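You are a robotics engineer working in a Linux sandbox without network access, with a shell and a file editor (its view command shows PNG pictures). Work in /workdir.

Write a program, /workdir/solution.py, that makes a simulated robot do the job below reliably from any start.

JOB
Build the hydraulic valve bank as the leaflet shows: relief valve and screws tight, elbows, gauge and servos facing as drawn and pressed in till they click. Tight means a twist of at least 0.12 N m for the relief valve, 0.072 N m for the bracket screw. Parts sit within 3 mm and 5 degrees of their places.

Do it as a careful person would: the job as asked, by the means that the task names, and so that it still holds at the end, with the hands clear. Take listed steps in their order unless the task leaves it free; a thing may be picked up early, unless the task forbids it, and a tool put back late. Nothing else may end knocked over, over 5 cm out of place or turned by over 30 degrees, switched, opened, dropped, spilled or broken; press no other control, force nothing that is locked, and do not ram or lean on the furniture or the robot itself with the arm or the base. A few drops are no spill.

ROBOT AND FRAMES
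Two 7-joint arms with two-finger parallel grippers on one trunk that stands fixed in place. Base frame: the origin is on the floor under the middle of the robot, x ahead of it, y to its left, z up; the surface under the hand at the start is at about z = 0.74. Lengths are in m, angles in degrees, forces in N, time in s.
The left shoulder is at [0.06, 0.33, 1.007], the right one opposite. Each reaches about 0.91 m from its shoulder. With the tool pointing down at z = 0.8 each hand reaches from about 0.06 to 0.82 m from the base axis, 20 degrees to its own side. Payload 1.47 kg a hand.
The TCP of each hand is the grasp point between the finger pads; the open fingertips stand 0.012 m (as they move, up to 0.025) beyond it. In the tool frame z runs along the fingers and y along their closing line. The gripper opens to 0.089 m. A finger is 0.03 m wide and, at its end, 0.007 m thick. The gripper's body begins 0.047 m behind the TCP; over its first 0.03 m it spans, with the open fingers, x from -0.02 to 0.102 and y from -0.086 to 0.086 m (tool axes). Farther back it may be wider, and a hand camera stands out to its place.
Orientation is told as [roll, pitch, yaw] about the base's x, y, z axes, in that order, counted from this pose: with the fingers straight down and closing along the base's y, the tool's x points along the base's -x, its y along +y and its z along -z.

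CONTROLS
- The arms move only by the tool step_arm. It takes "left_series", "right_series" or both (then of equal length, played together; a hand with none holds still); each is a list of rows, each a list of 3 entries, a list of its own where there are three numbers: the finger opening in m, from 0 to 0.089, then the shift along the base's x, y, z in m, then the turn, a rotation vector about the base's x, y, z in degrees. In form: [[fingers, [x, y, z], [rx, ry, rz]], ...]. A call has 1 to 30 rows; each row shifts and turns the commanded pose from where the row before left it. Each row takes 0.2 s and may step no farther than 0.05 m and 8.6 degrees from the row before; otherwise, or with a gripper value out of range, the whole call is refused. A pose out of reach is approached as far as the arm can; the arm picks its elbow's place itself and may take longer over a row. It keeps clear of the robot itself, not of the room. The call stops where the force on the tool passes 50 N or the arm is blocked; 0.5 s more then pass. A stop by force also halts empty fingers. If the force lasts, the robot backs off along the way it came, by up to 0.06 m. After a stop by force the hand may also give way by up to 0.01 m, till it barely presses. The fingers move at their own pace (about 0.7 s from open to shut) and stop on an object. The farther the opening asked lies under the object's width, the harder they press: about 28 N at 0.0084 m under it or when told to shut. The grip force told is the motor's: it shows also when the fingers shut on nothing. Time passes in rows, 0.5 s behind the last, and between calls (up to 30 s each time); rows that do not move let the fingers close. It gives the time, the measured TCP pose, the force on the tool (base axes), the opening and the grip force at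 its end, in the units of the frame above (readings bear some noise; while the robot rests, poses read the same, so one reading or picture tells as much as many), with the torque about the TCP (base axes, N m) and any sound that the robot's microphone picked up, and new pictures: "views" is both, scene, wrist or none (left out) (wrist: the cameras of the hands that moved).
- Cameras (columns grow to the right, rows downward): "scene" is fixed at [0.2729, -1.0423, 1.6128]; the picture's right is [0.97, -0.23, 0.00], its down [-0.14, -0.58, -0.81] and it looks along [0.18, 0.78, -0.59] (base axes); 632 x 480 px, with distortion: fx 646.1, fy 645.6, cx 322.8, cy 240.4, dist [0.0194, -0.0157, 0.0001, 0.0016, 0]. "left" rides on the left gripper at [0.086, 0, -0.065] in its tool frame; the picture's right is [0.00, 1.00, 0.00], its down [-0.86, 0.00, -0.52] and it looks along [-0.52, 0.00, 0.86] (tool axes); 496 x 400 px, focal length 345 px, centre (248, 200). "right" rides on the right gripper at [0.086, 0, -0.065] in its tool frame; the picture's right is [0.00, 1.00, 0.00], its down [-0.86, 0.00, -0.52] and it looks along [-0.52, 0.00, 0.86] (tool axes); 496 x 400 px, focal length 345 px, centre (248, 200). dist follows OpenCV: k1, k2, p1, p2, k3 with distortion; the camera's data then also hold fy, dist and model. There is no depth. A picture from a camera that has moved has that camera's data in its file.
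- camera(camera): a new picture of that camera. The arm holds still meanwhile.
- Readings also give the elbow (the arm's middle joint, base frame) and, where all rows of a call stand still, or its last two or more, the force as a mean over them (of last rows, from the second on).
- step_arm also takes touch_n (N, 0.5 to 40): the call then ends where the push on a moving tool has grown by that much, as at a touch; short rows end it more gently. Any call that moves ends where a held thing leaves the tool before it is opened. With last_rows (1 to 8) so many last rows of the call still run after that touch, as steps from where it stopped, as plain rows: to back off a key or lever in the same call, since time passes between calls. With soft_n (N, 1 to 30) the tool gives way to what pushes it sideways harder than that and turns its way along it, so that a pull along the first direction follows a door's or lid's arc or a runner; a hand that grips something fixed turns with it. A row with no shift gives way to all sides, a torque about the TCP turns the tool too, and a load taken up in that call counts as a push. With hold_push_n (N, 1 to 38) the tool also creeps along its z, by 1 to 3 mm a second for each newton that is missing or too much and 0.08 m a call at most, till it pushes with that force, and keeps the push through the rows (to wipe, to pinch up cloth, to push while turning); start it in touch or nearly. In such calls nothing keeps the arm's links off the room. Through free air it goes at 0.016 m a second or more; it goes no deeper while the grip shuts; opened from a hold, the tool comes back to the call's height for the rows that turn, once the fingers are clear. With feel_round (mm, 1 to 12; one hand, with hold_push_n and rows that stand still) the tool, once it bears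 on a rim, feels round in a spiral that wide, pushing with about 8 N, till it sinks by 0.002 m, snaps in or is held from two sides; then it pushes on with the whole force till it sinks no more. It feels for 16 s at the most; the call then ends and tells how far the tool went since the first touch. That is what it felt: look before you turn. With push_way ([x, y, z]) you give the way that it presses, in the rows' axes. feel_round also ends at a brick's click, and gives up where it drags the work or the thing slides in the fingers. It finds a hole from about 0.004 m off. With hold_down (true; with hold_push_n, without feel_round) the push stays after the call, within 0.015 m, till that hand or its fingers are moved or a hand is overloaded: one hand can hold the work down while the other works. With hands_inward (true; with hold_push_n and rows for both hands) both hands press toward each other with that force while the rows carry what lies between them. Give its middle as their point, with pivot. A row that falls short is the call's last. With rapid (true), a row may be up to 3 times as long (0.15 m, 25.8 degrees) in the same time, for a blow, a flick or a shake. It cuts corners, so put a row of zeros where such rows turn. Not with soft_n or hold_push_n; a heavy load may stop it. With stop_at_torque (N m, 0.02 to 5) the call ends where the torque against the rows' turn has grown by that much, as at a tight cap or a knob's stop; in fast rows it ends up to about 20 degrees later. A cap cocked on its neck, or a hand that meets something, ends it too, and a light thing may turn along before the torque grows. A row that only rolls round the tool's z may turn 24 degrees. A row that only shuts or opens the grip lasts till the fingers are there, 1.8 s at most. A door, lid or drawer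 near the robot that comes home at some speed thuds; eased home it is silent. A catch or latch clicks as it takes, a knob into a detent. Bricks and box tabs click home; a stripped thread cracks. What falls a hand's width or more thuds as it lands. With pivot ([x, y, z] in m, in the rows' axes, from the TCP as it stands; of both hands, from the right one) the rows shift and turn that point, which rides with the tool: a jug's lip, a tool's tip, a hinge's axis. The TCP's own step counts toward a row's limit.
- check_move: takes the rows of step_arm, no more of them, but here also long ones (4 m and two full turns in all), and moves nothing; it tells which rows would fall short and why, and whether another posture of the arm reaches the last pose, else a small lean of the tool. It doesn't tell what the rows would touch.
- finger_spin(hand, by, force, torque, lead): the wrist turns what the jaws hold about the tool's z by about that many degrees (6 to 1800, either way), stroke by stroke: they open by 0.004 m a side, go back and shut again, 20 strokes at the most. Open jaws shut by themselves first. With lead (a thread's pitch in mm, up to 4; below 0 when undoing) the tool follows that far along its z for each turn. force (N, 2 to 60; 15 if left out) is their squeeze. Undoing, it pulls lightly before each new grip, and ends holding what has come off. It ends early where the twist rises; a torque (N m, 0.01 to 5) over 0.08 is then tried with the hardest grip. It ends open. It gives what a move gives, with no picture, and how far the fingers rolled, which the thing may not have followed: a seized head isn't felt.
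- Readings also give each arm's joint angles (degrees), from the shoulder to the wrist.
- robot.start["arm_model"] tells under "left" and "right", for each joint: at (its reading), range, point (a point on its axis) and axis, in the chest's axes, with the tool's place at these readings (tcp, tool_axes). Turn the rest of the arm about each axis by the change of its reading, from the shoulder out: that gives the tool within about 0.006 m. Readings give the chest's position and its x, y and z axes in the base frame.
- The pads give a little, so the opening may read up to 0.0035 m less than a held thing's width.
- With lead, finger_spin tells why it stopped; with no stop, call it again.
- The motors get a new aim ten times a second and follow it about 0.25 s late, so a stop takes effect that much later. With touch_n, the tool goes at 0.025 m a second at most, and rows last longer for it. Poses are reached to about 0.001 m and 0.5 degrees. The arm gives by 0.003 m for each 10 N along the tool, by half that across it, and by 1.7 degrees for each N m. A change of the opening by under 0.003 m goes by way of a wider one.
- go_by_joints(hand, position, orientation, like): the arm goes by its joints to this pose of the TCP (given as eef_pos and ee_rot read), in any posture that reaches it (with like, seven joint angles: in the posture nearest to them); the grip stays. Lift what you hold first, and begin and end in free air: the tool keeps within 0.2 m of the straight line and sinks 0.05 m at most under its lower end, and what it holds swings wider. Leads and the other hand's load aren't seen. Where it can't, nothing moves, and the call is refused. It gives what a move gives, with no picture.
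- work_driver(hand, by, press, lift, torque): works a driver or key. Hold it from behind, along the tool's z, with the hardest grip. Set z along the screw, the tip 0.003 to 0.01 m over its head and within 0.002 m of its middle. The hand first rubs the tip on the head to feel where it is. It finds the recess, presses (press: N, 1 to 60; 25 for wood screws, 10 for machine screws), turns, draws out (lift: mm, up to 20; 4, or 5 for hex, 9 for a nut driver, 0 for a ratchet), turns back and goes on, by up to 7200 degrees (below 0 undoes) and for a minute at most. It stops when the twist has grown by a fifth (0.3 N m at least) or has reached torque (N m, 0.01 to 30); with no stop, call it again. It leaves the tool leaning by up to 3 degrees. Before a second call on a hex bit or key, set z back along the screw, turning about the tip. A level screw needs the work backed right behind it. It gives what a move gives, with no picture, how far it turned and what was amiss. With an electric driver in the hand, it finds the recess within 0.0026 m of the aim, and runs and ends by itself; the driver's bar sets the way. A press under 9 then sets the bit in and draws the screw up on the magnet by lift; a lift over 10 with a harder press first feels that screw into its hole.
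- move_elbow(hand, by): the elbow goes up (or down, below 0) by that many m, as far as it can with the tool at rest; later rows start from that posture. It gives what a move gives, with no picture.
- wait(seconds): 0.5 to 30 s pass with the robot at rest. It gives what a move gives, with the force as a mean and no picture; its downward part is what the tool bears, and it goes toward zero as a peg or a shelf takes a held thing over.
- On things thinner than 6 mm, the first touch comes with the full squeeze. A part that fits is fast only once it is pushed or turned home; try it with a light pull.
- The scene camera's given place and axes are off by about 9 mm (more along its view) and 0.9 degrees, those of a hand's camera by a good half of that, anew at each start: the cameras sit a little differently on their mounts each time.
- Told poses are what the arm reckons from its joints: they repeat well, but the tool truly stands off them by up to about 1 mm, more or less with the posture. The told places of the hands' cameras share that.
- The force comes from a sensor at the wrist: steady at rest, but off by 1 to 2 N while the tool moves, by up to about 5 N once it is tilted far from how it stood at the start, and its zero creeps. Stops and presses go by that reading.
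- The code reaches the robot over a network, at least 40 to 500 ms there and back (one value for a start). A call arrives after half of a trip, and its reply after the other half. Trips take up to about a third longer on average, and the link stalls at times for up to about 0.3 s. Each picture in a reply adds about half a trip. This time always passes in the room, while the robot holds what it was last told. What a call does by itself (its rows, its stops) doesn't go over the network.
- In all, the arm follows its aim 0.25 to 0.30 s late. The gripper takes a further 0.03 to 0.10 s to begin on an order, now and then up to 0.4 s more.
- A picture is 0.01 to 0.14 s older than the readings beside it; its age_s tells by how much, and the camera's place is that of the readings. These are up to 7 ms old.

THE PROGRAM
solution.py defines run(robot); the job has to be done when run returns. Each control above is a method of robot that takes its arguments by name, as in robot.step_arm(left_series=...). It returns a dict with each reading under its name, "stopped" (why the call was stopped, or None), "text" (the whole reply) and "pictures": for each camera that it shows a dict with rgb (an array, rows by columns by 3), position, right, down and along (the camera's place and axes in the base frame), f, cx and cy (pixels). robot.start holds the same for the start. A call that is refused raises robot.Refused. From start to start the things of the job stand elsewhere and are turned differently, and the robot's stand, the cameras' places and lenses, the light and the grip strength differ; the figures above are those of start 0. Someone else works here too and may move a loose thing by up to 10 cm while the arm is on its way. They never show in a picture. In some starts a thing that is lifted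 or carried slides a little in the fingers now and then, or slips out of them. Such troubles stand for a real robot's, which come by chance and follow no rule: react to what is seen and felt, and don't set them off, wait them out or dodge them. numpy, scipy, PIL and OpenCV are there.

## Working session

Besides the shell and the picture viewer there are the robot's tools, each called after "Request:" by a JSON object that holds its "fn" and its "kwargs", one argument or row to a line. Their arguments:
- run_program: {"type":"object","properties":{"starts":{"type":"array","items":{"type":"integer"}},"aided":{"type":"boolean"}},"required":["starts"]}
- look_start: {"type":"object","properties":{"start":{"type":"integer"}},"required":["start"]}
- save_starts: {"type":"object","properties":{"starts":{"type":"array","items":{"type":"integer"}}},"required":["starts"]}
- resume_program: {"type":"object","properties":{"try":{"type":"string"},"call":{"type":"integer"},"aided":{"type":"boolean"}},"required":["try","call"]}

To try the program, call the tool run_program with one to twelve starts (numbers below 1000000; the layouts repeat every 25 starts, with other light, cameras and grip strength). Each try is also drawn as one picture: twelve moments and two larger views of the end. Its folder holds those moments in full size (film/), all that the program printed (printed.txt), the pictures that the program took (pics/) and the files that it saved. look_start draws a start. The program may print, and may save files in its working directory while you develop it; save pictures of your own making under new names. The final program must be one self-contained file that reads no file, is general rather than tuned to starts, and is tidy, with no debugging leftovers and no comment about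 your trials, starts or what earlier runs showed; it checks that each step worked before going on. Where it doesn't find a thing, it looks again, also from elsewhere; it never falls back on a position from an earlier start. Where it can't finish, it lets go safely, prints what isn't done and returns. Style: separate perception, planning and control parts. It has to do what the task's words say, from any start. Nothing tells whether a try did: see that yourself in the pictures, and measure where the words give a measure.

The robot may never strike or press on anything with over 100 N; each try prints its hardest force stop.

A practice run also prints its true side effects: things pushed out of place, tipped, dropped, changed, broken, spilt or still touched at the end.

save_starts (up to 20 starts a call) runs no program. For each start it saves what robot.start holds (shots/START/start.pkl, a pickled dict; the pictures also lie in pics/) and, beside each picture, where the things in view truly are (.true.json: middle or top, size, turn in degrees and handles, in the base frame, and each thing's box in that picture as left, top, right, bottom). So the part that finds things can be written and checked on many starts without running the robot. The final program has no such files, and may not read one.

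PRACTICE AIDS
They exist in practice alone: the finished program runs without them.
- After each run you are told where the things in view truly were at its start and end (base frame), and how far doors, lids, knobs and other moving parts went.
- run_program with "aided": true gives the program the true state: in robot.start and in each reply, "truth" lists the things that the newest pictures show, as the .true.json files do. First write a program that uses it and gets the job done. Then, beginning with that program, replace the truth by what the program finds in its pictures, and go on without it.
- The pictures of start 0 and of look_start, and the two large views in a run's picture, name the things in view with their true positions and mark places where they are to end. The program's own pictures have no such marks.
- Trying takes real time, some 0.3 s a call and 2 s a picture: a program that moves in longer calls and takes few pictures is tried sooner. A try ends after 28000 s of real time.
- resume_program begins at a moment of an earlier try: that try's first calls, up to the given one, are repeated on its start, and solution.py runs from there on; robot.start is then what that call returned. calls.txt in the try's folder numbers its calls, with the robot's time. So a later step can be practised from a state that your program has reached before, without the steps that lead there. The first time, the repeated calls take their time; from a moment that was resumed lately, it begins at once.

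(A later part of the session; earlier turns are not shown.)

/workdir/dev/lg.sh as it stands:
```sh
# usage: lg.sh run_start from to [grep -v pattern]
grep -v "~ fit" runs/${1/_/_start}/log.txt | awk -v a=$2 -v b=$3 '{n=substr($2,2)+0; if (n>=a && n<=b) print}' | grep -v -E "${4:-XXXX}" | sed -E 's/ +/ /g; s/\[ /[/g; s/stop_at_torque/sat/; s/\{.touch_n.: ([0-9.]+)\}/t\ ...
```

```bash
cd /workdir && sed -n 95,216p src/b_models.py
```

```text
@dataclass(eq=False)
class Kind:
    """A kind of thing. Its z axis points up when it is fitted."""
    name: str
    shape: Shape
    colour: int                  # the colour that it is spotted by,
    mark: tuple                  # where the patch of that colour is, and its radius
    rests: tuple = ((0, 0, 1),)  # its directions that may point up when it lies on the bench
    round: bool = False
    floors: tuple = (0,)         # heights over the bench that it may lie at


ALONG_Y = turn(X, -90)
BLOCK_TOP = 21.3
POSTS = ((-67, 50), (67, 50))
BORES = ((-36, 38), (0, 38), (36, 38))

BLOCK = Kind("valve block", Shape([
    box((-80, 80), (-14, 60.3), (-BLOCK_TOP, -0.3), MIRROR), box((-80, 80), (-14, 60.3), (-0.3, 0), PALE),
    *[solid for x, colour in ((-61, RED), (61, BLUE)) for solid in (
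        rod(10.9, (0, 0.05), colour, (x, 0)), rod(6.4, (0, 0.1), PALE, (x, 0)), rod(3.3, (0, 0.15), DARK, (x, 0)))],
    *[rod(5.1, (0, 32), MIRROR, at) for at in POSTS],
    *[rod(5.3, (0, 0.1), DARK, at) for at in BORES],
    rod(4.4, (0, 0.1), DARK, (21, 0)), rod(3.4, (0, 0.1), DARK, (-21, 0)),
    *[rod(3.5, (60.3, 71), BRASS, (x + side, 11.4), ALONG_Y) for x, _ in BORES for side in (-7, 7)]]),
    BLUE, (61, 0, 0, 10))

STAND = Kind("tool stand", Shape([
    box((-57, 140), (-33, 33), (0, 70), MIRROR), rod(11, (90, 126), BRASS), rod(14, (126, 195), BRASS),
    box((68, 98), (-15, 30), (70, 116), MIRROR), box((64, 102), (-21, 21), (116, 225), GREEN)]),
    BRASS, (0, 0, 155, 14))

PLATE = Kind("servo plate", Shape([
    box((-44.4, 44.4), (-23.6, -16.4), (0, 4), GREEN), box((-44.4, 44.4), (15.6, 23.6), (0, 4), GREEN),
    box((-27.6, -8.2), (-23.6, 23.6), (0, 4), GREEN), box((8.2, 27.6), (-23.6, 23.6), (0, 4), GREEN),
    Solid([(44.4, -23.6), (52, -23.6), (77.5, -8.8), (77.5, 23.6), (44.4, 23.6)], (0, 4), GREEN),
    Solid([(-44.4, 23.6), (-77.5, 23.6), (-77.5, -8.8), (-52, -23.6), (-44.4, -23.6)], (0, 4), GREEN),
    *[rod(3.2, (4, 4.1), MIRROR, (x, 4.1)) for x, _ in POSTS]]),
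    GREEN, (0, 3, 4, 40), floors=(14, 4))

SERVO = Kind("servo", Shape([
    box((-7.25, 7.25), (-14.6, 14.6), (-8.2, 21), DARK), box((-7.25, 7.25), (-21, 21), (0, 2.1), DARK),
    box((-7.4, 7.4), (-14.75, 14.75), (6.8, 14.8), PURPLE),
    rod(2.7, (-14, -8.2), BRASS, (0, -7.1)), rod(4.2, (21, 21.2), PALE, (0, -7.1))]),
    PURPLE, (0, 0, 10.8, 10), ((1, 0, 0), (-1, 0, 0), (0, 0, -1)))

SERVO_MARKS = Shape([box((-7.25, 7.25), (-14.6, 14.6), (-8.2, 21), MIRROR), *SERVO.shape.solids[3:]])

RED_ELBOW, BLUE_ELBOW = (Kind(name + " elbow", Shape([
    rod(2.8, (-10, 0), BRASS), box((-5.9, 5.9), (-5.9, 5.9), (0, 9.5), BRASS), box((-5.9, 5.9), (-5.9, 5.9), (9.5, 18), colour),
    rod(4.2, (-12, -5.9), BRASS, (0, -11.7), ALONG_Y), rod(5.4, (-15, -12), colour, (0, -11.7), ALONG_Y)]),
    colour, (0, -3, 13, 7), ((1, 0, 0), (-1, 0, 0), (0, -1, 0), (0, 0, -1))) for name, colour in (("red", RED), ("blue", BLUE)))

GAUGE = Kind("gauge", Shape([
    rod(2.8, (-9, 0), BRASS), rod(5, (0, 7), BRASS), rod(13.8, (7, 19), STEEL), rod(12.5, (19, 19.1), PALE)]),
    PALE, (0, 0, 16, 12), ((0, 0, 1), (0, 0, -1), (1, 0, 0)), round=True)

RELIEF = Kind("relief valve", Shape([rod(3.8, (-8, 0), BRASS), rod(6.3, (0, 8), BRASS), rod(11.2, (8, 20), DARK)]),
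              DARK, (0, 0, 14, 11), ((0, 0, 1), (0, 0, -1), (1, 0, 0), (16, 0, 7.4)), round=True)

SPOOL = Kind("spool", Shape([rod(4.8, (-16, 0), BRASS), rod(7.3, (0, 10.5), BRASS), rod(3, (10.5, 16.2), BRASS)]),
             BRASS, (0, 0, 2, 8), ((0, 0, 1), (16, 0, 2.5)), round=True)

COUPLING = Kind("coupling", Shape([rod(7.4, (0, 16.5), ORANGE), rod(3, (-0.05, 16.55), MIRROR)]),
                ORANGE, (0, 0, 8, 8), ((0, 0, 1), (1, 0, 0)), round=True)

SCREW = Kind("bracket screw", Shape([rod(2.4, (-12, 0), GREY), rod(4.5, (0, 4), GREY)]),
             GREY, (0, 0, 1, 4), ((0, 0, 1), (0, 0, -1), (12, 0, 2.1)), round=True)

PARTS = (PLATE, SERVO, RED_ELBOW, BLUE_ELBOW, COUPLING, RELIEF, GAUGE, SPOOL, SCREW)
NEEDLE = -138.6


@dataclass(eq=False)
class Seat:
    """A place on the block, in mm, and the kind of part that belongs there."""
    name: str
    kind: Kind
    place: tuple


def row(kind, y, z):
    return [Seat(f"{kind.name} {n + 1}", kind, (x, y, z)) for n, (x, _) in enumerate(BORES)]


PLATE_TOP = 36.8
SEATS = (
    Seat("relief valve", RELIEF, (21, 0, 0)), *row(SPOOL, 38, 0), *row(COUPLING, 38, 10.5),
    Seat("blue elbow", BLUE_ELBOW, (61, 0, 0)), Seat("red elbow", RED_ELBOW, (-61, 0, 0)), Seat("gauge", GAUGE, (-21, 0, 0)),
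    Seat("servo plate", PLATE, (0, 45.8, PLATE_TOP - 4)),
    *[Seat(f"bracket screw {n + 1}", SCREW, (x, y, PLATE_TOP)) for n, (x, y) in enumerate(POSTS)],
    *row(SERVO, 45.2, PLATE_TOP))

CAMERA_PLACE = np.array([0.086, 0, -0.065])
CAMERA_PITCH = 31.13
CAMERA_AXES = turn(Y, -CAMERA_PITCH) @ turn(Z, 90)
FINGER_HALF_WIDTH = 15.7


def finger_reach(gap):
    """How far the fingertips stand beyond the TCP at this opening."""
    return np.sqrt(0.055 ** 2 - (gap / 2 - 0.009) ** 2) - 0.0305


def finger_solids(gap):
    """Tip, shank, knuckle and links of each finger."""
    g, tip, width = gap / 2 / MM, finger_reach(gap) / MM, (-FINGER_HALF_WIDTH, FINGER_HALF_WIDTH)
    solids = []
    for s in (-1, 1):
        link = [(s * y, z) for y, z in ((g + 2, tip - 42), (8, -47), (8, -70), (g + 44, -70), (g + 44, -48), (g + 17, tip - 36))]
        solids += [box(width, (s * g, s * (g + 7)), (tip - 12, tip), DARK),
                   box(width, (s * g, s * (g + 13)), (tip - 42, tip - 11), DARK),
                   box((-18, 18), (s * (g + 2), s * (g + 19)), (tip - 54, tip - 30), DARK),
                   Solid(cv2.convexHull(np.float32(link))[:, 0], (-16, 16), DARK, np.array([Y, Z, X]).T)]
    return solids


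HAND_BODY = Shape([
    Solid([(-21, -47), (-26, -80), (-39, -110), (-39, -160), (39, -160), (39, -110), (27, -47)], (-55, 55), PALE, turn(X, 90)),
    box((-59, -30), (-25, 25), (-127, -83), DARK),
    Solid([(30, -115), (30, -135), (104, -112), (116, -88), (82, -62), (68, -80)], (-18, 18), DARK, turn(X, 90)),
    rod(41, (-290, -160), PALE)])
```

```bash
cd /workdir && W=200 bash dev/lg.sh 041_1 0 9999 "moved|travel|HELD|follow" | awk '/fill blue/{p=1} p' | head -70
```

```text
 393.8 #271 fill blue elbow
 393.8 #271 examine blue elbow m0.60 [469.1 -144.7 753.3] yaw88.1 up[2 98 21] e[2.9 5.2 3.6] tyaw80.0 tilt90
 400.6 #276 = search (blue elbow m0.73 [467.3 -144.5 744.9] yaw6.8 up[-100 0 0] e[-0.5 0.4 -1.1] tyaw80.0 tilt90) 
 400.6 #276 fetch blue elbow m0.73 [467.3 -144.5 744.9] yaw6.8 up[-100 0 0] e[-0.5 0.4 -1.1] tyaw80.0 tilt90 blue elbow
 400.6 #276 = grasp (right [467.9 -149.3 765.4] tilt0 q[19 17 4 134 -3 29 -145], hold w21 slant90 [1.5 4.5 20.5]) [30s]
 400.6 #276 park
 429.3 #282 . step t6 [467.3 -151.2 781.5] f [0.1 -0.3 0. ] tz0.01 gap27.2 g0.1 j7 -145.7 
 431.7 #283 . step t4 [467.7 -149.9 765.5] f [0. 0. 0.] tz0.01 gap27.2 g0.1 j7 -145.3 
 434.3 #286 = seating None 
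 434.3 #286 lay_down blue elbow
 434.3 #286 = laying [591. -323. 745.9] up[-100 0 0] [11s]
 446.1 #288 . step t4 [587.2 -324. 772.8] f [0.1 -0.1 -0.3] tz0.0 gap20.8 g27.6 j7 -89.1 
 448.3 #289 . step t2.5 [586.5 -325.2 765.4] f [0.2 -0.2 0. ] tz0.01 gap20.8 g28.0 j7 -89.1 stopped in row 7: TOUCH
 450.7 #291 examine blue elbow m0.00 [591. -323. 745.9] yaw-90.0 up[-100 0 0] e[115.5 -177. -46.1] tyaw-30.0 tilt90
 455.7 #296 = search (blue elbow m0.85 [591. -323.1 745.5] yaw-70.4 up[-100 0 0] e[-0.6 0.9 -0.5] tyaw-7.0 tilt90) [5s]
 455.7 #296 fetch blue elbow m0.85 [591. -323.1 745.5] yaw-70.4 up[-100 0 0] e[-0.6 0.9 -0.5] tyaw-7.0 tilt90 blue elbow
 455.7 #296 = grasp (right [586.2 -350.3 765.5] tilt65 q[-31 51 9 93 51 79 -144], hold w21 slant25 [-6.6 4.5 33.2]) [9s]
 474.4 #303 . step t6 [585.2 -349.3 781.4] f [0.2 1.5 0. ] tz0.02 gap28.2 g0.1 j7 -142.3 
 476.6 #304 . step t4 [585.7 -349.2 764.8] f [0.2 1.4 0. ] tz0.01 gap28.2 g0.2 j7 -143.2 
 477.5 #305 . step t4 [586.9 -349.8 765.7] f [0.2 1.2 -0.1] tz0.03 gap28.2 g0.1 j7 -143.0 
 480.1 #308 = seating (90, 0.005) 
 480.1 #308 insert blue elbow 90 0.005
 488.9 #314 . step t4 [552.6 -132.5 808.6] f [0.1 -0.6 0.2] tz0.03 gap20.8 g27.4 j7 -115.5 
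 490.3 #316 . step t4 [552.8 -133.4 802.5] f [0. -0.9 0.5] tz0.05 gap20.8 g27.3 j7 -114.6 
 491.5 #318 . step t4 [553.3 -132.8 800.4] f [0.1 -0.6 0.2] tz0.02 gap20.8 g28.0 j7 -114.3 
 492.4 #319 . step t4 [553.4 -132.8 800.5] f [0. -0.8 0.2] tz0.05 gap20.8 g27.9 j7 -114.4 
 493.8 #320 . step t3 [553.5 -132.4 796.8] f [0. -0.8 0.8] tz0.03 gap20.8 g28.0 j7 -113.4 stopped in row 4: TOUCH
 495.0 #321 . step t3 [553.3 -132.5 796.3] f [-0.2 -0.8 0.3] tz0.03 gap20.8 g28.0 j7 -113.3 stopped in row 3: TOUCH
 495.8 #322 . step t4 [555.9 -132.8 800.8] f [0. -0.5 0.1] tz0.02 gap20.8 g27.8 j7 -114.7 
 497.0 #323 . step t3 [555.5 -133. 798.2] f [0. -0.5 0.7] tz0.03 gap20.8 g28.5 j7 -114.1 stopped in row 3: TOUCH
 498.2 #324 . step t3 [555.4 -133. 798.2] f [0. -0.8 0.8] tz0.04 gap20.8 g28.0 j7 -114.1 stopped in row 3: TOUCH
 499.0 #325 . step t4 [552.7 -132. 800.5] f [0.2 -0.7 0.1] tz0.04 gap20.8 g28.1 j7 -113.4 
 500.5 #326 . step t3 [553. -131.9 796.8] f [0. -0.9 0.5] tz0.03 gap20.8 g28.6 j7 -112.5 stopped in row 4: TOUCH
 501.6 #327 . step t3 [553.1 -132.2 796.6] f [0.2 -1.3 0.9] tz0.04 gap20.8 g27.7 j7 -112.4 stopped in row 3: TOUCH
 502.4 #328 . step t4 [552.1 -133.3 799.9] f [0.2 -0.9 0.2] tz0.04 gap20.8 g28.0 j7 -114.6 
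 504.2 #329 . step t3 [552.6 -133.2 793.1] f [2.4 0. 1. ] tz0.05 gap20.8 g27.9 j7 -112.3 
 507.0 #331 check blue elbow
 507.0 #332 ~ seated 107 (v332) blue elbow m0.85 [573.3 -128.1 760.9] yaw4.3 up[0 0 100] e[1.7 -0.6 -2.1] tyaw2.0 tilt0
 507.0 #332 off [0.1 0.5 0.4]
 507.0 #332 = find_placed -93.28 
 507.0 #332 fasten blue elbow -93.28
 507.0 #332 = last_grip (right [573.3 -128.1 793.9] tilt0 q[21 28 0 109 0 43 -73], hold w12 slant0 [-0. 0. 33.4], -46.64) 
 510.5 #335 ~ seated 109 (v335) blue elbow m0.78 [572.5 -128.2 761.2] yaw1.0 up[0 0 100] e[0.6 -0.8 -1.8] tyaw2.0 tilt0
 510.5 #335 off [0.5 0.3 0.7]
 510.5 #335 = find_placed -90.13 
 512.8 #336 . step t6 [572.8 -129. 809.8] f [0.5 -0.1 0. ] tz0.01 gap18.9 g0.1 j7 -69.1 
 515.0 #337 . step t4 [572.8 -128.5 794.2] f [0.5 -0.4 -0.4] tz0.01 gap18.9 g0.0 j7 -69.0 
 521.5 #342 check blue elbow
 521.5 #343 ~ seated 111 (v343) blue elbow m0.77 [572.2 -127.6 762.7] yaw-41.6 up[0 0 100] e[0.2 -0. -0.3] tyaw-42.0 tilt0
 521.5 #343 off [-0.2 0.2 2. ]
 521.5 #343 = find_placed -47.76 
 521.5 #343 fasten blue elbow -47.76
 521.5 #343 = last_grip (right [572.2 -127.6 794.2] tilt0 q[22 28 0 109 0 43 -27], hold w12 slant0 [0. -0. 33.4], -7.96) 
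 523.0 #345 ~ seated 113 (v345) blue elbow m0.81 [572.7 -127.6 762.8] yaw-42.0 up[0 0 100] e[0.7 0. -0.2] tyaw-42.0 tilt0
 523.0 #345 off [-0.2 0.2 1.9]
 523.0 #345 = find_placed -47.34 
 525.3 #346 . step t6 [572.6 -127.4 809.7] f [0.4 -0.4 -0.4] tz0.01 gap18.9 g0.1 j7 -26.9 
 527.5 #347 . step t4 [572. -127.6 794.6] f [0.2 -0.1 -0.3] tz0.01 gap18.9 g0.0 j7 -26.4 
 528.4 #348 . step t4 [573.2 -127.4 794.7] f [0.3 -0.1 -0.3] tz0.01 gap18.9 g0.0 j7 -26.9 
 533.6 #353 check blue elbow
 533.6 #354 ~ seated 115 (v354) blue elbow m0.77 [572.6 -127.7 762.8] yaw-49.6 up[0 0 100] e[0.2 0.3 -0.2] tyaw-50.0 tilt0
 533.6 #354 off [-0.2 0.4 2.1]
 533.6 #354 = find_placed -39.84 
 533.6 #354 fasten blue elbow -39.84
 533.6 #354 PRINT blue elbow: the blue elbow can't be reached from above
 533.6 #354 check blue elbow
 533.6 #355 ~ seated 117 (v355) blue elbow m0.77 [572.9 -127.8 763. ] yaw-49.7 up[0 0 100] e[0.4 0.2 0. ] tyaw-50.0 tilt0
 533.6 #355 off [-0.1 0.3 1.9]
 533.6 #355 = find_placed -39.68 
 533.6 #355 fasten blue elbow -39.68
```

```bash
cd /workdir && W=220 bash dev/lg.sh 041_23 0 9999 "moved|travel|HELD|follow" | awk '/fill bracket screw 2/{p=1} /fill servo/{p=0} p' | cut -c1-200 | head -90
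```

```text
1331.8 #804 fill bracket screw 2
1331.8 #804 examine bracket screw m0.66 [523.3 -162.6 751.9] yaw-1.1 up[0 0 100] e[2.3 0.4 -0.1] tyaw120.0 tilt0
1339.0 #809 = search (bracket screw m0.68 [521.8 -162.9 751.6] yaw-0.3 up[0 0 100] e[0.8 0.1 -0.4] tyaw120.0 tilt0) 
1339.0 #809 fetch bracket screw m0.68 [521.8 -162.9 751.6] yaw-0.3 up[0 0 100] e[0.8 0.1 -0.4] tyaw120.0 tilt0 bracket screw 2
1339.0 #809 = grasp (left [521.7 -162.9 772.9] tilt0 q[43 54 6 68 -6 58 139], hold w9 slant0 [-0. -0. 21.3]) 
1348.4 #813 . step t6 [520.1 -164.1 788.3] f [0.3 -0.3 -0.8] tz0.01 gap15.7 g0.0 j7 139.2 
1350.7 #814 . step t4 [521. -164.5 774.1] f [0.5 -0.1 -0.7] tz0.02 gap15.7 g0.1 j7 138.9 
1351.6 #815 . step t4 [521. -163.2 772.7] f [0.3 0. -0.5] tz0.01 gap15.7 g0.0 j7 139.2 
1354.5 #818 = seating (15, 0.005) 
1354.5 #818 insert bracket screw 2 15 0.005
1359.3 #821 . step t4 [669.4 69.3 840.8] f [0.3 0.2 -0.7] tz0.01 gap8.8 g20.8 j7 135.0 
1361.1 #823 . step t4 [669.5 70.6 835.7] f [0.7 -0.1 -0.7] tz0.02 gap8.8 g21.1 j7 134.6 
1362.8 #825 . step t4 [670.3 70.7 833.8] f [0.3 -0.4 -0.6] tz0.02 gap8.8 g20.6 j7 134.8 
1363.7 #826 . step t4 [670.2 70.7 833.7] f [0.6 0.1 -0.7] tz0.01 gap8.8 g21.2 j7 134.8 
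1365.8 #827 . step t3 [669.7 70.7 824.4] f [0.1 -0.8 1.3] tz0.0 gap8.8 g20.9 j7 134.7 
1368.6 #829 check bracket screw 2
1368.6 #830 ~ seated 199 (v830) bracket screw m0.72 [670.4 69.3 801.3] yaw6.7 up[0 0 100] e[1.4 -1.7 -1.7] tyaw143.0 tilt0
1368.6 #830 off [0.3 -0. 3.2]
1368.6 #830 = find_placed 1.011 
1368.6 #830 fasten bracket screw 2 -200
1368.6 #830 = last_grip (left [670.4 69.3 825.5] tilt0 q[23 47 0 72 0 61 135], hold w9 slant0 [-0. 0. 27.3], -200) 
1370.6 #832 ~ seated 201 (v832) bracket screw m0.71 [670.7 70. 800.9] yaw7.7 up[0 0 100] e[1.7 -1. -2.1] tyaw143.0 tilt0
1370.6 #832 off [0.5 0.2 3.3]
1370.6 #832 = find_placed 0.1054 
1373.3 #833 . step t6 [670.9 69.8 842.2] f [0.2 0.2 -0.5] tz0.01 gap16.0 g0.1 j7 134.3 
1375.8 #834 . step t4 [670.5 70. 824.6] f [0.4 0. -0.4] tz0.01 gap16.0 g0.1 j7 134.5 
1377.4 #835 . step t3 [670.6 69.9 824.3] f [0.4 0.2 0.2] tz0.01 gap16.0 g0.0 j7 134.4 stopped in row 5: TOUCH
1416.4 #857 . step {'sat': 0.0425} [671. 70. 824.4] f [1.9 -1.2 -0.4] tz0.02 gap9.1 g20.5 j7 40.5 stopped in row 7: the torque grew by the amount asked
1420.5 #861 STROKE 0.043 True [('valve b', 7.0, 0.767), ('bracket', 164.0, 0.798)]
1429.5 #864 . step {'sat': np.float64(0.085)} [670.7 70.2 824.3] f [0.8 0.5 -0.4] tz0.0 gap8.8 g20.7 j7 59.6 stopped in row 30: the torque grew by the amount asked
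1433.4 #868 STROKE 0.085 True [('valve b', 6.0, 0.767), ('bracket', 81.0, 0.798)]
1435.3 #869 check bracket screw 2
1435.3 #870 ~ seated 203 (v870) bracket screw m0.67 [671.8 67.1 798.5] yaw6.5 up[0 0 100] e[1.8 -1.9 -3.5] tyaw81.0 tilt0
1435.3 #870 off [0.5 -0.5 0.4]
1435.3 #870 = find_placed 0.1575 
```

```bash
cd /workdir && grep -l "finger_spin" runs/*/calls.txt | head -20; grep -rl "finger_spin" dev tmp old* 2>/dev/null | head; for f in $(grep -l "finger_spin" runs/*/calls.txt | tail -4); do echo $f; grep finger_spin $f | cut -c1-200 | head -5; grep -h -i "fing " $(dirname $f)/log.txt 2>/dev/null| cut -c1-260 | head -8; done
```

```text
runs/008_start7/calls.txt
runs/009_start7/calls.txt
runs/013_start7/calls.txt
runs/014_start7/calls.txt
runs/015_start7/calls.txt
runs/016_start7/calls.txt
runs/017_start7/calls.txt
runs/019_start7/calls.txt
runs/023_start0/calls.txt
runs/023_start7/calls.txt
runs/023_start8/calls.txt
runs/033_start7/calls.txt
runs/039_start23/calls.txt
runs/023_start7/calls.txt
85 205.7 s finger_spin
86 229.3 s finger_spin
 205.7 #85       . fing {'by': 900, 'force': 15, 'torque': 0.14, 'lead': 1.0} [534.2  18.6 794.6] f [ 0.4  0.2 -0.3] tz0.01 gap34.4 g0.1 j7 -158.4 fingers rolled: 900.0|strokes: 6
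 229.3 #86       . fing {'by': 900, 'force': 15, 'torque': 0.14, 'lead': 1.0} [533.7  18.8 794.3] f [ 0.4  0.4 -0.3] tz0.01 gap34.4 g0.0 j7 -99.1 fingers rolled: 140.0|strokes: 3|stopped: the twist at the wrist rose to the torque asked for
runs/023_start8/calls.txt
87 182.7 s finger_spin
88 205.1 s finger_spin
 182.7 #87       . fing {'by': 900, 'force': 15, 'torque': 0.14, 'lead': 1.0} [572.6  -7.8 795.1] f [0.3 0.2 0.3] tz-0.01 gap34.3 g0.0 j7 138.2 fingers rolled: 900.0|strokes: 6
 205.1 #88       . fing {'by': 900, 'force': 15, 'torque': 0.14, 'lead': 1.0} [573.   -7.9 794.2] f [0.3 0.2 0.6] tz-0.01 gap34.3 g0.0 j7 86.7 fingers rolled: 161.0|strokes: 3|stopped: the twist at the wrist rose to the torque asked for
runs/033_start7/calls.txt
471 962.6 s finger_spin
473 1029.6 s finger_spin
475 1050.0 s finger_spin
477 1063.5 s finger_spin
479 1084.7 s finger_spin
 962.6 #471     . fing {'by': 720, 'force': 15, 'torque': 0.04, 'lead': 0.8} [584.   74.6 823.8] f [0.6 0.2 0.1] tz0.0 gap16.0 g0.1 j7 176.4 fingers rolled: 342.0|strokes: 11
1029.6 #473     . fing {'by': 720, 'force': 15, 'torque': 0.04, 'lead': 0.8} [584.2  73.7 823.8] f [0.2 0.4 0.5] tz0.0 gap14.8 g0.1 j7 145.2 fingers rolled: 293.0|strokes: 10|stopped: the twist at the wrist rose to the torque asked for
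1050.0 #475     . fing {'by': 90, 'force': 30, 'torque': 0.06, 'lead': 0.8} [584.3  73.  823.9] f [0.2 0.4 0.2] tz0.0 gap14.8 g0.0 j7 119.7 fingers rolled: 90.0|strokes: 2
1063.5 #477     . fing {'by': 90, 'force': 30, 'torque': 0.075, 'lead': 0.8} [584.7  75.2 824. ] f [0.6 0.5 0.5] tz0.01 gap14.8 g0.1 j7 151.4 fingers rolled: 90.0|strokes: 2
1084.7 #479     . fing {'by': 90, 'force': 30, 'torque': 0.08, 'lead': 0.8} [583.8  74.1 823.9] f [0.7 0.3 0.5] tz0.01 gap14.8 g0.0 j7 125.9 fingers rolled: 90.0|strokes: 2
1098.2 #481     . fing {'by': 90, 'force': 30, 'torque': 0.085, 'lead': 0.8} [584.   73.9 823.9] f [0.8 0.6 0.3] tz0.01 gap14.8 g0.1 j7 154.8 fingers rolled: 90.0|strokes: 2
1119.0 #483     . fing {'by': 90, 'force': 30, 'torque': 0.09, 'lead': 0.8} [584.   74.5 824. ] f [0.8 0.2 0.2] tz0.01 gap14.8 g0.1 j7 128.3 fingers rolled: 90.0|strokes: 2
1132.8 #485     . fing {'by': 90, 'force': 30, 'torque': 0.1, 'lead': 0.8} [584.3  74.6 824.1] f [0.7 0.8 0.4] tz0.01 gap14.8 g0.1 j7 157.8 fingers rolled: 90.0|strokes: 2
runs/039_start23/calls.txt
711 1335.3 s finger_spin
1335.3 #711     . fing {'by': 90, 'force': 60, 'torque': 0.09} [535.4  53.6 823.9] f [ 0.1 -0.6  0.1] tz0.0 gap14.7 g0.0 j7 -39.4 fingers rolled: 90.0|strokes: 2
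```

```bash
cd /workdir && for s in 4 11 15 24 23; do echo == $s; W=220 bash dev/lg.sh 041_$s 0 9999 "moved|travel|HELD|follow" | awk '/fill bracket screw 1/{p=1} /fill servo [0-9]/{p=0} p' | grep -E "fill|sat|STROKE|PRINT|step t3 .*g0\." | sed -e 's/np.float64//' -e 's/stopped in //' -e 's/: the torque grew by the amount asked//' -e "s/'valve b', //; s/'bracket', //" | cut -c8-140 | head -24; done
```

```text
== 4
#516 fill bracket screw 1
#547 . step t3 [684.4 28.6 823.8] f [0.1 -0.3 0.3] tz-0.03 gap16.1 g0.0 j7 40.5 row 5: TOUCH
#605 PRINT bracket screw 1: the fingers did not shut squarely on the part
#612 . step t3 [684.7 28. 823.8] f [0.1 0.2 0.8] tz-0.02 gap16.1 g0.0 j7 70.0 row 5: TOUCH
#622 . step {'sat': 0.0425} [684.4 28. 824.3] f [-0.2 0. 0.5] tz-0.04 gap8.8 g27.3 j7 -95.8 row 11
#626 STROKE 0.043 True [(-90.0, 0.767), (37.0, 0.748)]
#629 PRINT bracket screw 1: the fingers did not shut squarely on the part
#635 . step t3 [685.1 28.4 823.6] f [0.2 -0.1 0.9] tz-0.01 gap16.1 g0.1 j7 143.7 row 6: TOUCH
#639 . step {'sat': 0.0425} [685.9 28.3 826.6] f [-0.2 -0.3 1.9] tz-0.03 gap0.0 g22.0 j7 106.2 row 4: the held thing left the tool
#645 . step {'sat': 0.0425} [685.1 28.7 823.7] f [0.3 0.9 0.4] tz-0.02 gap8.8 g27.6 j7 133.9 row 2
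#649 STROKE 0.043 True [(-90.0, 0.767), (37.0, 0.748)]
#652 . step {'sat': (0.085)} [685.9 28.9 826.6] f [2. -1.2 3.4] tz-0.01 gap0.0 g21.8 j7 61.2 
#653 . step {'sat': (0.085)} [685.7 29. 826.6] f [-0.1 0.7 4.5] tz-0.02 gap0.0 g21.7 j7 58.6 
#657 STROKE 0.085 False [(-90.0, 0.767), (37.0, 0.748)]
#660 PRINT bracket screw 1: the fingers did not shut squarely on the part
#667 . step t3 [685.8 28.1 823.7] f [-0.1 -0.1 0.9] tz-0.03 gap16.1 g0.2 j7 100.3 row 5: TOUCH
#671 . step {'sat': 0.0425} [685.7 28. 824.5] f [0.6 -0.2 -0.1] tz-0.03 gap8.8 g27.9 j7 96.9 row 2
#675 STROKE 0.043 True [(-90.0, 0.767), (37.0, 0.748)]
#678 . step {'sat': (0.085)} [685.9 27.7 824.3] f [0.3 -0.5 0.6] tz-0.02 gap8.8 g27.5 j7 18.6 
#679 . step {'sat': (0.085)} [685.9 27.7 824.3] f [0.2 -0.7 0.2] tz0.01 gap8.8 g27.9 j7 15.9 
#683 STROKE 0.085 False [(-90.0, 0.767), (37.0, 0.748)]
#686 PRINT bracket screw 1: the fingers did not shut squarely on the part
#693 . step t3 [686. 27.8 823.7] f [0.1 -0.3 0.6] tz-0.02 gap16.1 g0.0 j7 56.5 row 5: TOUCH
#697 . step {'sat': 0.0425} [686.2 27. 826.7] f [-0.4 -0.5 0.9] tz-0.02 gap0.0 g21.8 j7 40.9 row 3: the held thing left the tool
== 11
#564 fill bracket screw 1
#594 . step t3 [648.7 -22.1 823.9] f [0.2 -0.5 0.4] tz-0.02 gap16.0 g0.2 j7 -115.1 row 5: TOUCH
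#616 . step {'sat': 0.0425} [648.9 -22.3 823.9] f [0.7 0.3 -0.1] tz-0.02 gap8.8 g28.1 j7 9.7 row 9
#620 STROKE 0.043 True [(-113.0, 0.767), (-166.0, 0.798)]
#623 . step {'sat': (0.085)} [648.9 -22.5 823.8] f [0.6 -0.4 0. ] tz-0.02 gap8.8 g27.7 j7 -34.0 
#624 . step {'sat': (0.085)} [648.9 -22.5 823.8] f [0.5 -0.1 0. ] tz-0.02 gap8.8 g27.5 j7 -31.0 
#628 STROKE 0.085 False [(-113.0, 0.767), (104.0, 0.797)]
#667 . step {'sat': 0.0425} [648.8 -22.3 824. ] f [-0.1 -0.8 -0.4] tz-0.03 gap8.8 g27.8 j7 30.2 row 10
#671 STROKE 0.043 True [(-114.0, 0.767), (-170.0, 0.794)]
#674 . step {'sat': (0.085)} [649.4 -22.3 823.6] f [0. -0.6 -0.3] tz0.0 gap8.8 g28.0 j7 -36.9 row 29
#678 STROKE 0.085 True [(-114.0, 0.767), (-175.0, 0.794)]
#680 fill bracket screw 2
#718 . step t3 [594.8 -145.4 824.1] f [0.6 -0.1 0.2] tz-0.02 gap15.6 g0.0 j7 -120.9 row 6: TOUCH
#740 . step {'sat': 0.0425} [594.3 -145.9 823.9] f [0.7 0.3 0. ] tz0.0 gap8.8 g27.6 j7 54.5 row 11
#744 STROKE 0.043 True [(-114.0, 0.767), (-175.0, 0.794)]
#747 . step {'sat': (0.085)} [595.1 -145.6 823.7] f [0.7 0.1 0.1] tz0.0 gap8.8 g27.7 j7 -39.0 
#748 . step {'sat': (0.085)} [595.1 -145.5 823.6] f [0.9 0.1 -0.1] tz0.0 gap8.8 g27.7 j7 -35.8 
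#752 STROKE 0.085 False [(-114.0, 0.767), (-176.0, 0.794)]
#755 . step {'sat': 0.0425} [594.8 -146.4 823.9] f [1. -0.2 -0.3] tz0.0 gap8.8 g27.6 j7 60.2 row 11
#759 STROKE 0.043 True [(-114.0, 0.767), (-176.0, 0.794)]
#762 . step {'sat': (0.085)} [595. -145.5 823.8] f [0.8 0.1 -0.2] tz-0.01 gap9.2 g27.7 j7 -39.4 
#763 . step {'sat': (0.085)} [595. -145.5 823.8] f [0.2 0.4 -0.2] tz0.01 gap9.2 g28.0 j7 -36.5 
#767 STROKE 0.085 False [(-114.0, 0.767), (-176.0, 0.794)]
#800 . step {'sat': 0.0425} [594.2 -144.4 824.5] f [-0.4 -0.2 0.3] tz-0.03 gap8.8 g27.7 j7 -107.2 row 3
== 15
#585 fill bracket screw 1
#623 . step t3 [573.8 65.2 823.1] f [-0.6 -0.2 1.4] tz0.01 gap15.5 g0.5 j7 41.7 row 5: TOUCH
#687 . step {'sat': 0.0425} [573.2 63.8 823.6] f [0.4 -0.4 1. ] tz0.04 gap8.8 g28.1 j7 -136.6 row 11
#691 STROKE 0.043 True [(-92.0, 0.767), (-132.0, 0.794)]
#694 PRINT bracket screw 1: the fingers did not shut squarely on the part
#701 . step t3 [571.2 63.8 823.2] f [0. -0.7 1.5] tz0.03 gap16.0 g0.0 j7 72.2 row 4: TOUCH
#705 . step {'sat': 0.0425} [570.8 63.2 826.2] f [-0.2 -0.9 3.7] tz0.0 gap0.0 g22.1 j7 69.2 row 2
#711 . step {'sat': 0.0425} [570.8 63.8 824.2] f [0.8 -0.6 0.9] tz0.03 gap8.8 g27.7 j7 69.7 row 2
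#715 STROKE 0.043 True [(-92.0, 0.767), (-136.0, 0.794), ('bracket', -53.0, 0.748)]
#718 . step {'sat': (0.085)} [570.9 64. 823.5] f [0.3 -0.5 1.3] tz0.02 gap8.8 g28.2 j7 63.0 row 4
#722 STROKE 0.085 True [(-92.0, 0.767), (-143.0, 0.794), ('bracket', -53.0, 0.748)]
#724 fill bracket screw 2
#763 . step t3 [569.1 -68.2 824.2] f [0.7 -0.5 -0.2] tz-0.02 gap16.0 g0.8 j7 -90.6 row 4: TOUCH
#779 . step {'sat': 0.0425} [569. -68.7 824.1] f [0.3 -0.5 -0.1] tz-0.01 gap9.2 g27.7 j7 -48.1 row 4
#783 STROKE 0.043 True [(-92.0, 0.767), (-143.0, 0.794)]
#786 . step {'sat': (0.085)} [569.8 -68.3 825. ] f [0.8 0. -0.3] tz-0.03 gap8.8 g28.4 j7 -8.4 
#787 . step {'sat': (0.085)} [569.8 -68.3 825. ] f [1. -0.2 -0.2] tz-0.02 gap8.8 g27.8 j7 -5.8 
#791 STROKE 0.085 False [(-91.0, 0.767), (-143.0, 0.794)]
#842 . step {'sat': 0.0425} [568.8 -68. 825. ] f [0.9 1. -0.5] tz-0.02 gap8.8 g27.9 j7 -55.8 row 4
#846 STROKE 0.043 True [(-92.0, 0.767), (-144.0, 0.794)]
#849 . step {'sat': (0.085)} [569.4 -68.8 827.2] f [1. 1.5 3.1] tz-0.01 gap0.0 g21.9 j7 -7.8 
#850 . step {'sat': (0.085)} [569.5 -68.8 827.2] f [-0.1 -0.5 3.5] tz-0.01 gap0.0 g21.7 j7 -5.2 
#854 STROKE 0.085 False [(-92.0, 0.767), (-143.0, 0.794)]
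#857 . step {'sat': 0.0425} [568.2 -68.3 824.9] f [0.9 -0.4 -0.2] tz-0.02 gap8.8 g27.7 j7 -82.1 row 2
== 24
#581 fill bracket screw 1
#614 . step t3 [676.9 22. 823.6] f [-1. 0.3 1.3] tz-0.01 gap15.5 g0.0 j7 34.1 row 5: TOUCH
#648 . step {'sat': 0.0425} [676.1 21.3 823.4] f [-0.7 0.1 0.4] tz-0.01 gap9.2 g28.0 j7 -152.3 row 11
#652 STROKE 0.043 True [(-97.0, 0.767), (-11.0, 0.797)]
#655 . step {'sat': (0.085)} [676.6 21. 823.7] f [-1.8 -0.6 0.6] tz-0.01 gap8.8 g27.9 j7 -47.6 
#656 . step {'sat': (0.085)} [676.5 21. 823.7] f [-1.1 0.4 0.3] tz-0.01 gap8.8 g27.8 j7 -50.4 
#660 STROKE 0.085 False [(-97.0, 0.767), (-100.0, 0.796)]
#687 . step {'sat': 0.0425} [677.1 21.6 823.7] f [-0.8 0.6 0.2] tz0.0 gap8.8 g28.0 j7 -48.1 row 7
#691 STROKE 0.043 True [(-98.0, 0.767), (100.0, 0.794)]
#694 . step {'sat': (0.085)} [676.9 22.6 823.5] f [-0.1 -0.1 0.5] tz0.03 gap8.8 g28.1 j7 -48.0 
#695 . step {'sat': (0.085)} [676.9 22.6 823.5] f [-0.7 0.1 0.6] tz0.01 gap8.8 g28.1 j7 -50.8 
#699 STROKE 0.085 False [(-98.0, 0.767), (83.0, 0.794)]
#702 . step {'sat': 0.0425} [677. 21.9 826.9] f [-1. -0.2 1.6] tz-0.02 gap0.0 g22.2 j7 21.8 row 3: the held thing left the tool
#708 PRINT bracket screw 1: the fingers did not shut squarely on the part
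#714 . step t3 [677.7 22.3 823.8] f [-0.7 0.4 1.2] tz-0.02 gap16.0 g0.2 j7 64.2 row 4: TOUCH
#718 . step {'sat': 0.0425} [677.4 20.7 826.8] f [-1.3 0.5 1.7] tz-0.02 gap0.0 g22.5 j7 39.6 row 3: the held thing left the tool
#724 . step {'sat': 0.0425} [677.9 22.7 824.3] f [-1.4 0.4 0.4] tz0.02 gap8.8 g27.7 j7 45.5 row 3
#728 STROKE 0.043 True [(-98.0, 0.767), (83.0, 0.794)]
#731 PRINT bracket screw 1: the fingers did not shut squarely on the part
#738 . step t3 [678.9 21.9 823.8] f [-1. 0.2 1.2] tz-0.01 gap16.0 g0.1 j7 33.4 row 4: TOUCH
#742 . step {'sat': 0.0425} [678.4 21.6 824.9] f [0.2 0.7 0.6] tz0.03 gap8.8 g27.6 j7 26.9 row 2
#746 STROKE 0.043 True [(-98.0, 0.767), (86.0, 0.794)]
#749 . step {'sat': (0.085)} [678.4 21. 824.3] f [-1.2 0.4 1.3] tz0.02 gap8.8 g27.3 j7 -47.7 
#750 . step {'sat': (0.085)} [678.4 20.9 824.3] f [-1.4 0. 0.6] tz0.02 gap8.8 g27.9 j7 -50.2 
== 23
#545 fill bracket screw 1
#581 . step t3 [537.8 52.8 823.7] f [0.1 -0.7 0.6] tz-0.01 gap16.0 g0.2 j7 -132.2 row 5: TOUCH
#645 . step {'sat': 0.0425} [537. 52.8 823.7] f [0.1 -1.6 0.4] tz-0.02 gap8.8 g20.8 j7 25.5 row 11
#649 STROKE 0.043 True [(7.0, 0.767), (120.0, 0.748)]
#652 . step {'sat': (0.085)} [537.7 54.2 826.6] f [-0.6 -0.7 1.3] tz-0.02 gap0.0 g17.2 j7 -128.1 row 3: the held thing left the tool
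#656 STROKE 0.085 False [(7.0, 0.767), (120.0, 0.748)]
#659 . step {'sat': 0.0425} [538.2 52.8 824.9] f [0.1 -0.2 -0.3] tz0.02 gap8.8 g20.7 j7 -116.2 row 3
#663 STROKE 0.043 True [(7.0, 0.767), (120.0, 0.748)]
#666 . step {'sat': (0.085)} [537.1 53.4 823.7] f [-2.7 -1.9 0.8] tz-0.01 gap8.8 g20.5 j7 -50.9 
#667 . step {'sat': (0.085)} [537.1 53.5 823.7] f [-0.5 -0.9 -0.3] tz0.02 gap8.8 g20.9 j7 -48.1 
#671 STROKE 0.085 False [(7.0, 0.767), (120.0, 0.748)]
#674 . step {'sat': 0.0425} [538.1 52.2 824.7] f [0.8 0.5 0.2] tz-0.01 gap8.8 g20.9 j7 -127.6 row 2
#678 STROKE 0.043 True [(7.0, 0.767), (120.0, 0.748)]
#681 . step {'sat': (0.085)} [537.1 52.9 824.2] f [-0.4 -0.3 -0.1] tz-0.01 gap8.8 g20.8 j7 -50.8 
#682 . step {'sat': (0.085)} [537. 52.9 824.2] f [0.1 -0.4 -0.3] tz0.02 gap8.8 g20.3 j7 -48.0 
#686 STROKE 0.085 False [(7.0, 0.767), (120.0, 0.748)]
#689 . step {'sat': 0.0425} [537.6 53.2 824.3] f [-0.7 -0.4 0.7] tz0.0 gap8.8 g20.6 j7 -126.1 row 2
#693 STROKE 0.043 True [(7.0, 0.767), (120.0, 0.748)]
#696 . step {'sat': (0.08075000000000002)} [537.1 52.9 824.4] f [-0.1 -0.7 -0.3] tz-0.01 gap8.8 g21.0 j7 -50.3 
#697 . step {'sat': (0.08075000000000002)} [537. 52.9 824.4] f [-0.1 -0.5 -0.5] tz-0.01 gap8.8 g20.9 j7 -47.6 
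#701 STROKE 0.081 False [(7.0, 0.767), (120.0, 0.748)]
#704 PRINT bracket screw 1: the fingers did not shut squarely on the part
#711 . step t3 [536.3 54.3 823.6] f [-0.3 -1.1 0.7] tz0.0 gap16.0 g0.0 j7 -87.4 row 4: TOUCH
#715 . step {'sat': 0.0425} [535.9 54.1 826.8] f [-0.5 -0.3 2.1] tz0.0 gap0.0 g14.5 j7 -71.5 row 3: the held thing left the tool
```

```bash
cd /workdir && for r in 041_start4 041_start11 041_start15 041_start24 041_start23 035_start7; do echo == $r; awk '/fill bracket screw 1/{p=1} /fill servo [0-9]/{p=0} p' runs/$r/log.txt | grep -E "fill|~ seated|~ follow.*valve block|STROKE" | awk '/fill/{print;next} /valve block/ && /follow/{match($0,/tyaw[-0-9.]+/); b=substr($0,RSTART+4,RLENGTH-4); next} /seated/{match($0,/tyaw[-0-9.]+/); y=substr($0,RSTART+4,RLENGTH-4); printf "[%d %d rel %d] ", y,b,(y-b+720)%360; next} /STROKE/{printf "%s%s ", $4, substr($5,1,1)}' | cut -c1-900; echo; done
```

```text
== 041_start4
 931.1 #516  fill bracket screw 1
[37 -90 rel 127] [37 -90 rel 127] [37 -90 rel 127] [37 -90 rel 127] 0.043T [37 -90 rel 127] [37 -90 rel 127] 0.043T 0.085F [37 -90 rel 127] [37 -90 rel 127] 0.043T 0.085F [37 -90 rel 127] [37 -90 rel 127] 0.043T 0.085T [37 -90 rel 127] 1257.8 #716  fill bracket screw 2
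[100 -91 rel 191] [100 -91 rel 191] 0.043T 0.085F 0.043T 0.085F 0.043T 0.085F 0.043T 0.085F 0.043T 0.085T [86 -91 rel 177] 

== 041_start11
 969.5 #564  fill bracket screw 1
[-157 -113 rel 316] [-157 -113 rel 316] 0.043T 0.085F 0.043T 0.085T [-175 -114 rel 299] 1160.0 #680  fill bracket screw 2
[-176 -114 rel 298] [-176 -114 rel 298] 0.043T 0.085F 0.043T 0.085F 0.043T 0.085T [-176 -114 rel 298] 

== 041_start15
1118.6 #585  fill bracket screw 1
[-128 -91 rel 323] [-128 -91 rel 323] 0.043T [-132 -92 rel 320] [-132 -92 rel 320] 0.043T 0.085T [-143 -92 rel 309] 1358.9 #724  fill bracket screw 2
[-143 -92 rel 309] [-143 -92 rel 309] 0.043T 0.085F 0.043T 0.085F 0.043T 0.085T [-143 -91 rel 308] 

== 041_start24
 968.8 #581  fill bracket screw 1
[103 -97 rel 200] [103 -97 rel 200] 0.043T 0.085F 0.043T 0.085F [83 -98 rel 181] [83 -98 rel 181] 0.043T [83 -98 rel 181] [83 -98 rel 181] 0.043T 0.085F 0.043T [90 -98 rel 188] [90 -98 rel 188] 0.043T 0.085F 0.043T 0.085F 0.043T [102 -99 rel 201] [102 -99 rel 201] 0.043T 0.085F 0.043T 0.085F 0.043T 0.085F 0.043T 0.081F 0.043T 0.077T [82 -99 rel 181] 1413.4 #900  fill bracket screw 2
[82 -99 rel 181] [82 -99 rel 181] 0.043T 0.085F 0.043T 0.085F 0.043T 0.085T [81 -100 rel 181] 

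== 041_start23
 939.0 #545  fill bracket screw 1
[120 8 rel 112] [120 8 rel 112] 0.043T 0.085F 0.043T 0.085F 0.043T 0.085F 0.043T 0.081F [120 7 rel 113] [120 7 rel 113] 0.043T 0.085F 0.043T 0.085F [120 7 rel 113] [120 7 rel 113] 0.043T 0.085T [120 8 rel 112] 1331.8 #804  fill bracket screw 2
[143 8 rel 135] [143 8 rel 135] 0.043T 0.085T [81 6 rel 75] 

== 035_start7
1082.3 #488  fill bracket screw 1
[31 -96 rel 127] [31 -96 rel 127] 0.0425T 0.085F 0.085F 0.085F 0.085F [120 -96 rel 216] [120 -96 rel 216] 0.0425T 0.085F 0.085F 0.085F 0.085F [-36 -96 rel 60] [-36 -96 rel 60] 0.0425T 0.085T [17 -96 rel 113] 1447.8 #674  fill bracket screw 2
[17 -96 rel 113] [17 -96 rel 113] 0.0425T 0.085T [17 -96 rel 113] 
```

```bash
cd /workdir && W=220 bash dev/lg.sh 041_24 0 9999 "moved|travel|HELD|follow|off|seated|last_grip|find_placed|step t[46]" | awk '/#72[0-9] /{p=1} /fill bracket screw 2/{p=0} p' | sed -e 's/np.float64//' -e 's/stopped in //' -e 's/: the torque grew by the amount asked//' -e "s/'valve b', //; s/'bracket', //" | cut -c8-150 | head -70
```

```text
#724 . step {'sat': 0.0425} [677.9 22.7 824.3] f [-1.4 0.4 0.4] tz0.02 gap8.8 g27.7 j7 45.5 row 3
#728 STROKE 0.043 True [(-98.0, 0.767), (83.0, 0.794)]
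#731 PRINT bracket screw 1: the fingers did not shut squarely on the part
#731 check bracket screw 1
#732 fasten bracket screw 1 -200
#735 . step t6 [677.9 21.8 840.5] f [-0.8 0.1 0.7] tz-0.01 gap16.0 g0.0 j7 33.6 
#736 . step t4 [678.9 21.9 823.8] f [-0.6 0.4 1.3] tz-0.01 gap16.0 g0.1 j7 33.4 
#737 . step t4 [678.8 22. 823.8] f [-0.8 0.7 0.8] tz-0.02 gap16.0 g0.1 j7 33.4 
#738 . step t3 [678.9 21.9 823.8] f [-1. 0.2 1.2] tz-0.01 gap16.0 g0.1 j7 33.4 row 4: TOUCH
#742 . step {'sat': 0.0425} [678.4 21.6 824.9] f [0.2 0.7 0.6] tz0.03 gap8.8 g27.6 j7 26.9 row 2
#746 STROKE 0.043 True [(-98.0, 0.767), (86.0, 0.794)]
#749 . step {'sat': (0.085)} [678.4 21. 824.3] f [-1.2 0.4 1.3] tz0.02 gap8.8 g27.3 j7 -47.7 
#750 . step {'sat': (0.085)} [678.4 20.9 824.3] f [-1.4 0. 0.6] tz0.02 gap8.8 g27.9 j7 -50.2 
#754 STROKE 0.085 False [(-98.0, 0.767), (82.0, 0.794)]
#757 . step {'sat': 0.0425} [678.6 21.4 824.7] f [-0.8 0.2 0.6] tz0.0 gap8.8 g28.0 j7 30.7 row 2
#761 STROKE 0.043 True [(-98.0, 0.767), (90.0, 0.794)]
#764 PRINT bracket screw 1: the fingers did not shut squarely on the part
#764 check bracket screw 1
#765 fasten bracket screw 1 -200
#768 . step t6 [678.3 22.2 840.1] f [-1. 0. 0.5] tz-0.01 gap16.0 g0.0 j7 107.4 
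#769 . step t4 [679.1 21.2 823.9] f [-0.3 0.3 0.3] tz-0.01 gap16.0 g0.1 j7 107.9 
#770 . step t4 [678.9 20.9 825. ] f [-0.5 0.1 0.5] tz-0.01 gap16.0 g0.0 j7 107.4 
#771 . step t3 [679.3 20.8 823.8] f [-0.9 0.2 1. ] tz-0.01 gap16.0 g0.0 j7 107.4 row 4: TOUCH
#775 . step {'sat': 0.0425} [678.9 20.8 824.9] f [-0.6 0.3 0.3] tz-0.01 gap8.8 g27.9 j7 104.6 row 2
#779 STROKE 0.043 True [(-99.0, 0.767), (99.0, 0.794)]
#782 . step {'sat': (0.085)} [678.7 21.1 824.5] f [-1.5 1.7 1.1] tz0.01 gap8.8 g27.4 j7 25.9 
#783 . step {'sat': (0.085)} [678.7 21.3 824.5] f [-1.1 1.3 0.9] tz0.0 gap8.8 g28.1 j7 23.1 
#787 STROKE 0.085 False [(-99.0, 0.767), (82.0, 0.794)]
#790 . step {'sat': 0.0425} [678.9 20.6 824.8] f [-1.1 0.6 0.5] tz-0.01 gap8.8 g27.9 j7 104.0 row 2
#794 STROKE 0.043 True [(-99.0, 0.767), (82.0, 0.794)]
#797 . step {'sat': (0.085)} [679.2 20.3 826.8] f [-1.7 0.1 4.5] tz-0.01 gap0.0 g21.7 j7 25.2 
#798 . step {'sat': (0.085)} [679.3 20.5 826.8] f [-1.1 -0.3 4.3] tz-0.01 gap0.0 g21.7 j7 22.4 
#802 STROKE 0.085 False [(-99.0, 0.767), (84.0, 0.794)]
#805 . step {'sat': 0.0425} [678.9 21. 823.8] f [-1.2 0.1 0.6] tz0.04 gap8.8 g28.0 j7 105.9 row 2
#809 STROKE 0.043 True [(-99.0, 0.767), (94.0, 0.794)]
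#812 PRINT bracket screw 1: the fingers did not shut squarely on the part
#812 check bracket screw 1
#813 fasten bracket screw 1 -200
#813 park
#821 . step t6 [679.2 21.3 842.5] f [-0.1 0. -0.5] tz-0.01 gap16.4 g0.1 j7 -139.9 
#822 . step t4 [677.9 22.4 825.9] f [-0.3 0.6 -0.3] tz0.0 gap16.4 g0.0 j7 -139.6 
#823 . step t4 [679.1 22.8 824.8] f [-0.5 0.7 -0.2] tz-0.01 gap16.4 g0.0 j7 -139.7 
#824 . step t3 [679.1 23. 824.3] f [-0.4 0.7 0. ] tz-0.01 gap16.4 g0.0 j7 -139.6 row 5: TOUCH
#828 . step {'sat': 0.0425} [678.5 22.7 825.2] f [-1.3 0.1 -0.3] tz0.0 gap8.8 g28.0 j7 -126.4 row 3
#832 STROKE 0.043 True [(-99.0, 0.767), (94.0, 0.794)]
#835 . step {'sat': (0.085)} [679.6 22.6 827.4] f [-1. -0.1 3.4] tz-0.01 gap0.0 g22.1 j7 -56.0 
#836 . step {'sat': (0.085)} [679.7 22.6 827.4] f [-0.5 0.7 3.5] tz0.0 gap0.0 g21.9 j7 -53.3 
#840 STROKE 0.085 False [(-98.0, 0.767), (104.0, 0.794)]
#843 . step {'sat': 0.0425} [677.9 23.3 824.8] f [-0.3 0.7 -0.6] tz0.01 gap8.8 g27.8 j7 -130.7 row 2
#847 STROKE 0.043 True [(-98.0, 0.767), (100.0, 0.794)]
#850 . step {'sat': (0.085)} [678.8 22.6 825.1] f [0. 0.8 -0.2] tz0.04 gap8.8 g27.8 j7 -54.8 
#851 . step {'sat': (0.085)} [678.8 22.6 825.1] f [-0.3 0.6 -0.3] tz0.03 gap8.8 g27.9 j7 -52.2 
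#855 STROKE 0.085 False [(-98.0, 0.767), (82.0, 0.794)]
#858 . step {'sat': 0.0425} [677.5 23.6 825.4] f [-0.6 0.2 -0.4] tz-0.02 gap8.8 g27.9 j7 -136.1 row 2
#862 STROKE 0.043 True [(-98.0, 0.767), (82.0, 0.794)]
#865 . step {'sat': (0.085)} [679.6 22.6 827.4] f [1.2 1.2 3.3] tz-0.01 gap0.0 g22.4 j7 -54.2 
#866 . step {'sat': (0.085)} [679.7 22.6 827.4] f [-0.7 0.6 4. ] tz-0.01 gap0.0 g22.2 j7 -51.7 
#870 STROKE 0.085 False [(-98.0, 0.767), (82.0, 0.794)]
#873 . step {'sat': 0.0425} [678.9 23.2 824.9] f [-0.9 0.6 -0.2] tz-0.01 gap8.8 g28.0 j7 -132.4 row 2
#877 STROKE 0.043 True [(-98.0, 0.767), (83.0, 0.794)]
#880 . step {'sat': (0.08075000000000002)} [679.1 23.1 827.4] f [-0.5 0.3 1.3] tz0.0 gap0.0 g22.0 j7 -78.2 row 23: the held thing left the tool
#884 STROKE 0.081 False [(-98.0, 0.767), (83.0, 0.794)]
#887 . step {'sat': 0.0425} [678.7 22.5 825.5] f [0.2 1. 0. ] tz0.01 gap8.8 g27.8 j7 -135.6 row 2
#891 STROKE 0.043 True [(-98.0, 0.767), (84.0, 0.794)]
#894 . step {'sat': (0.07650000000000001)} [678.3 23.1 825. ] f [-0.3 0.3 -0.1] tz-0.03 gap8.8 g27.7 j7 -103.0 row 13
#898 STROKE 0.077 True [(-99.0, 0.767), (82.0, 0.794)]
#899 check bracket screw 1
```

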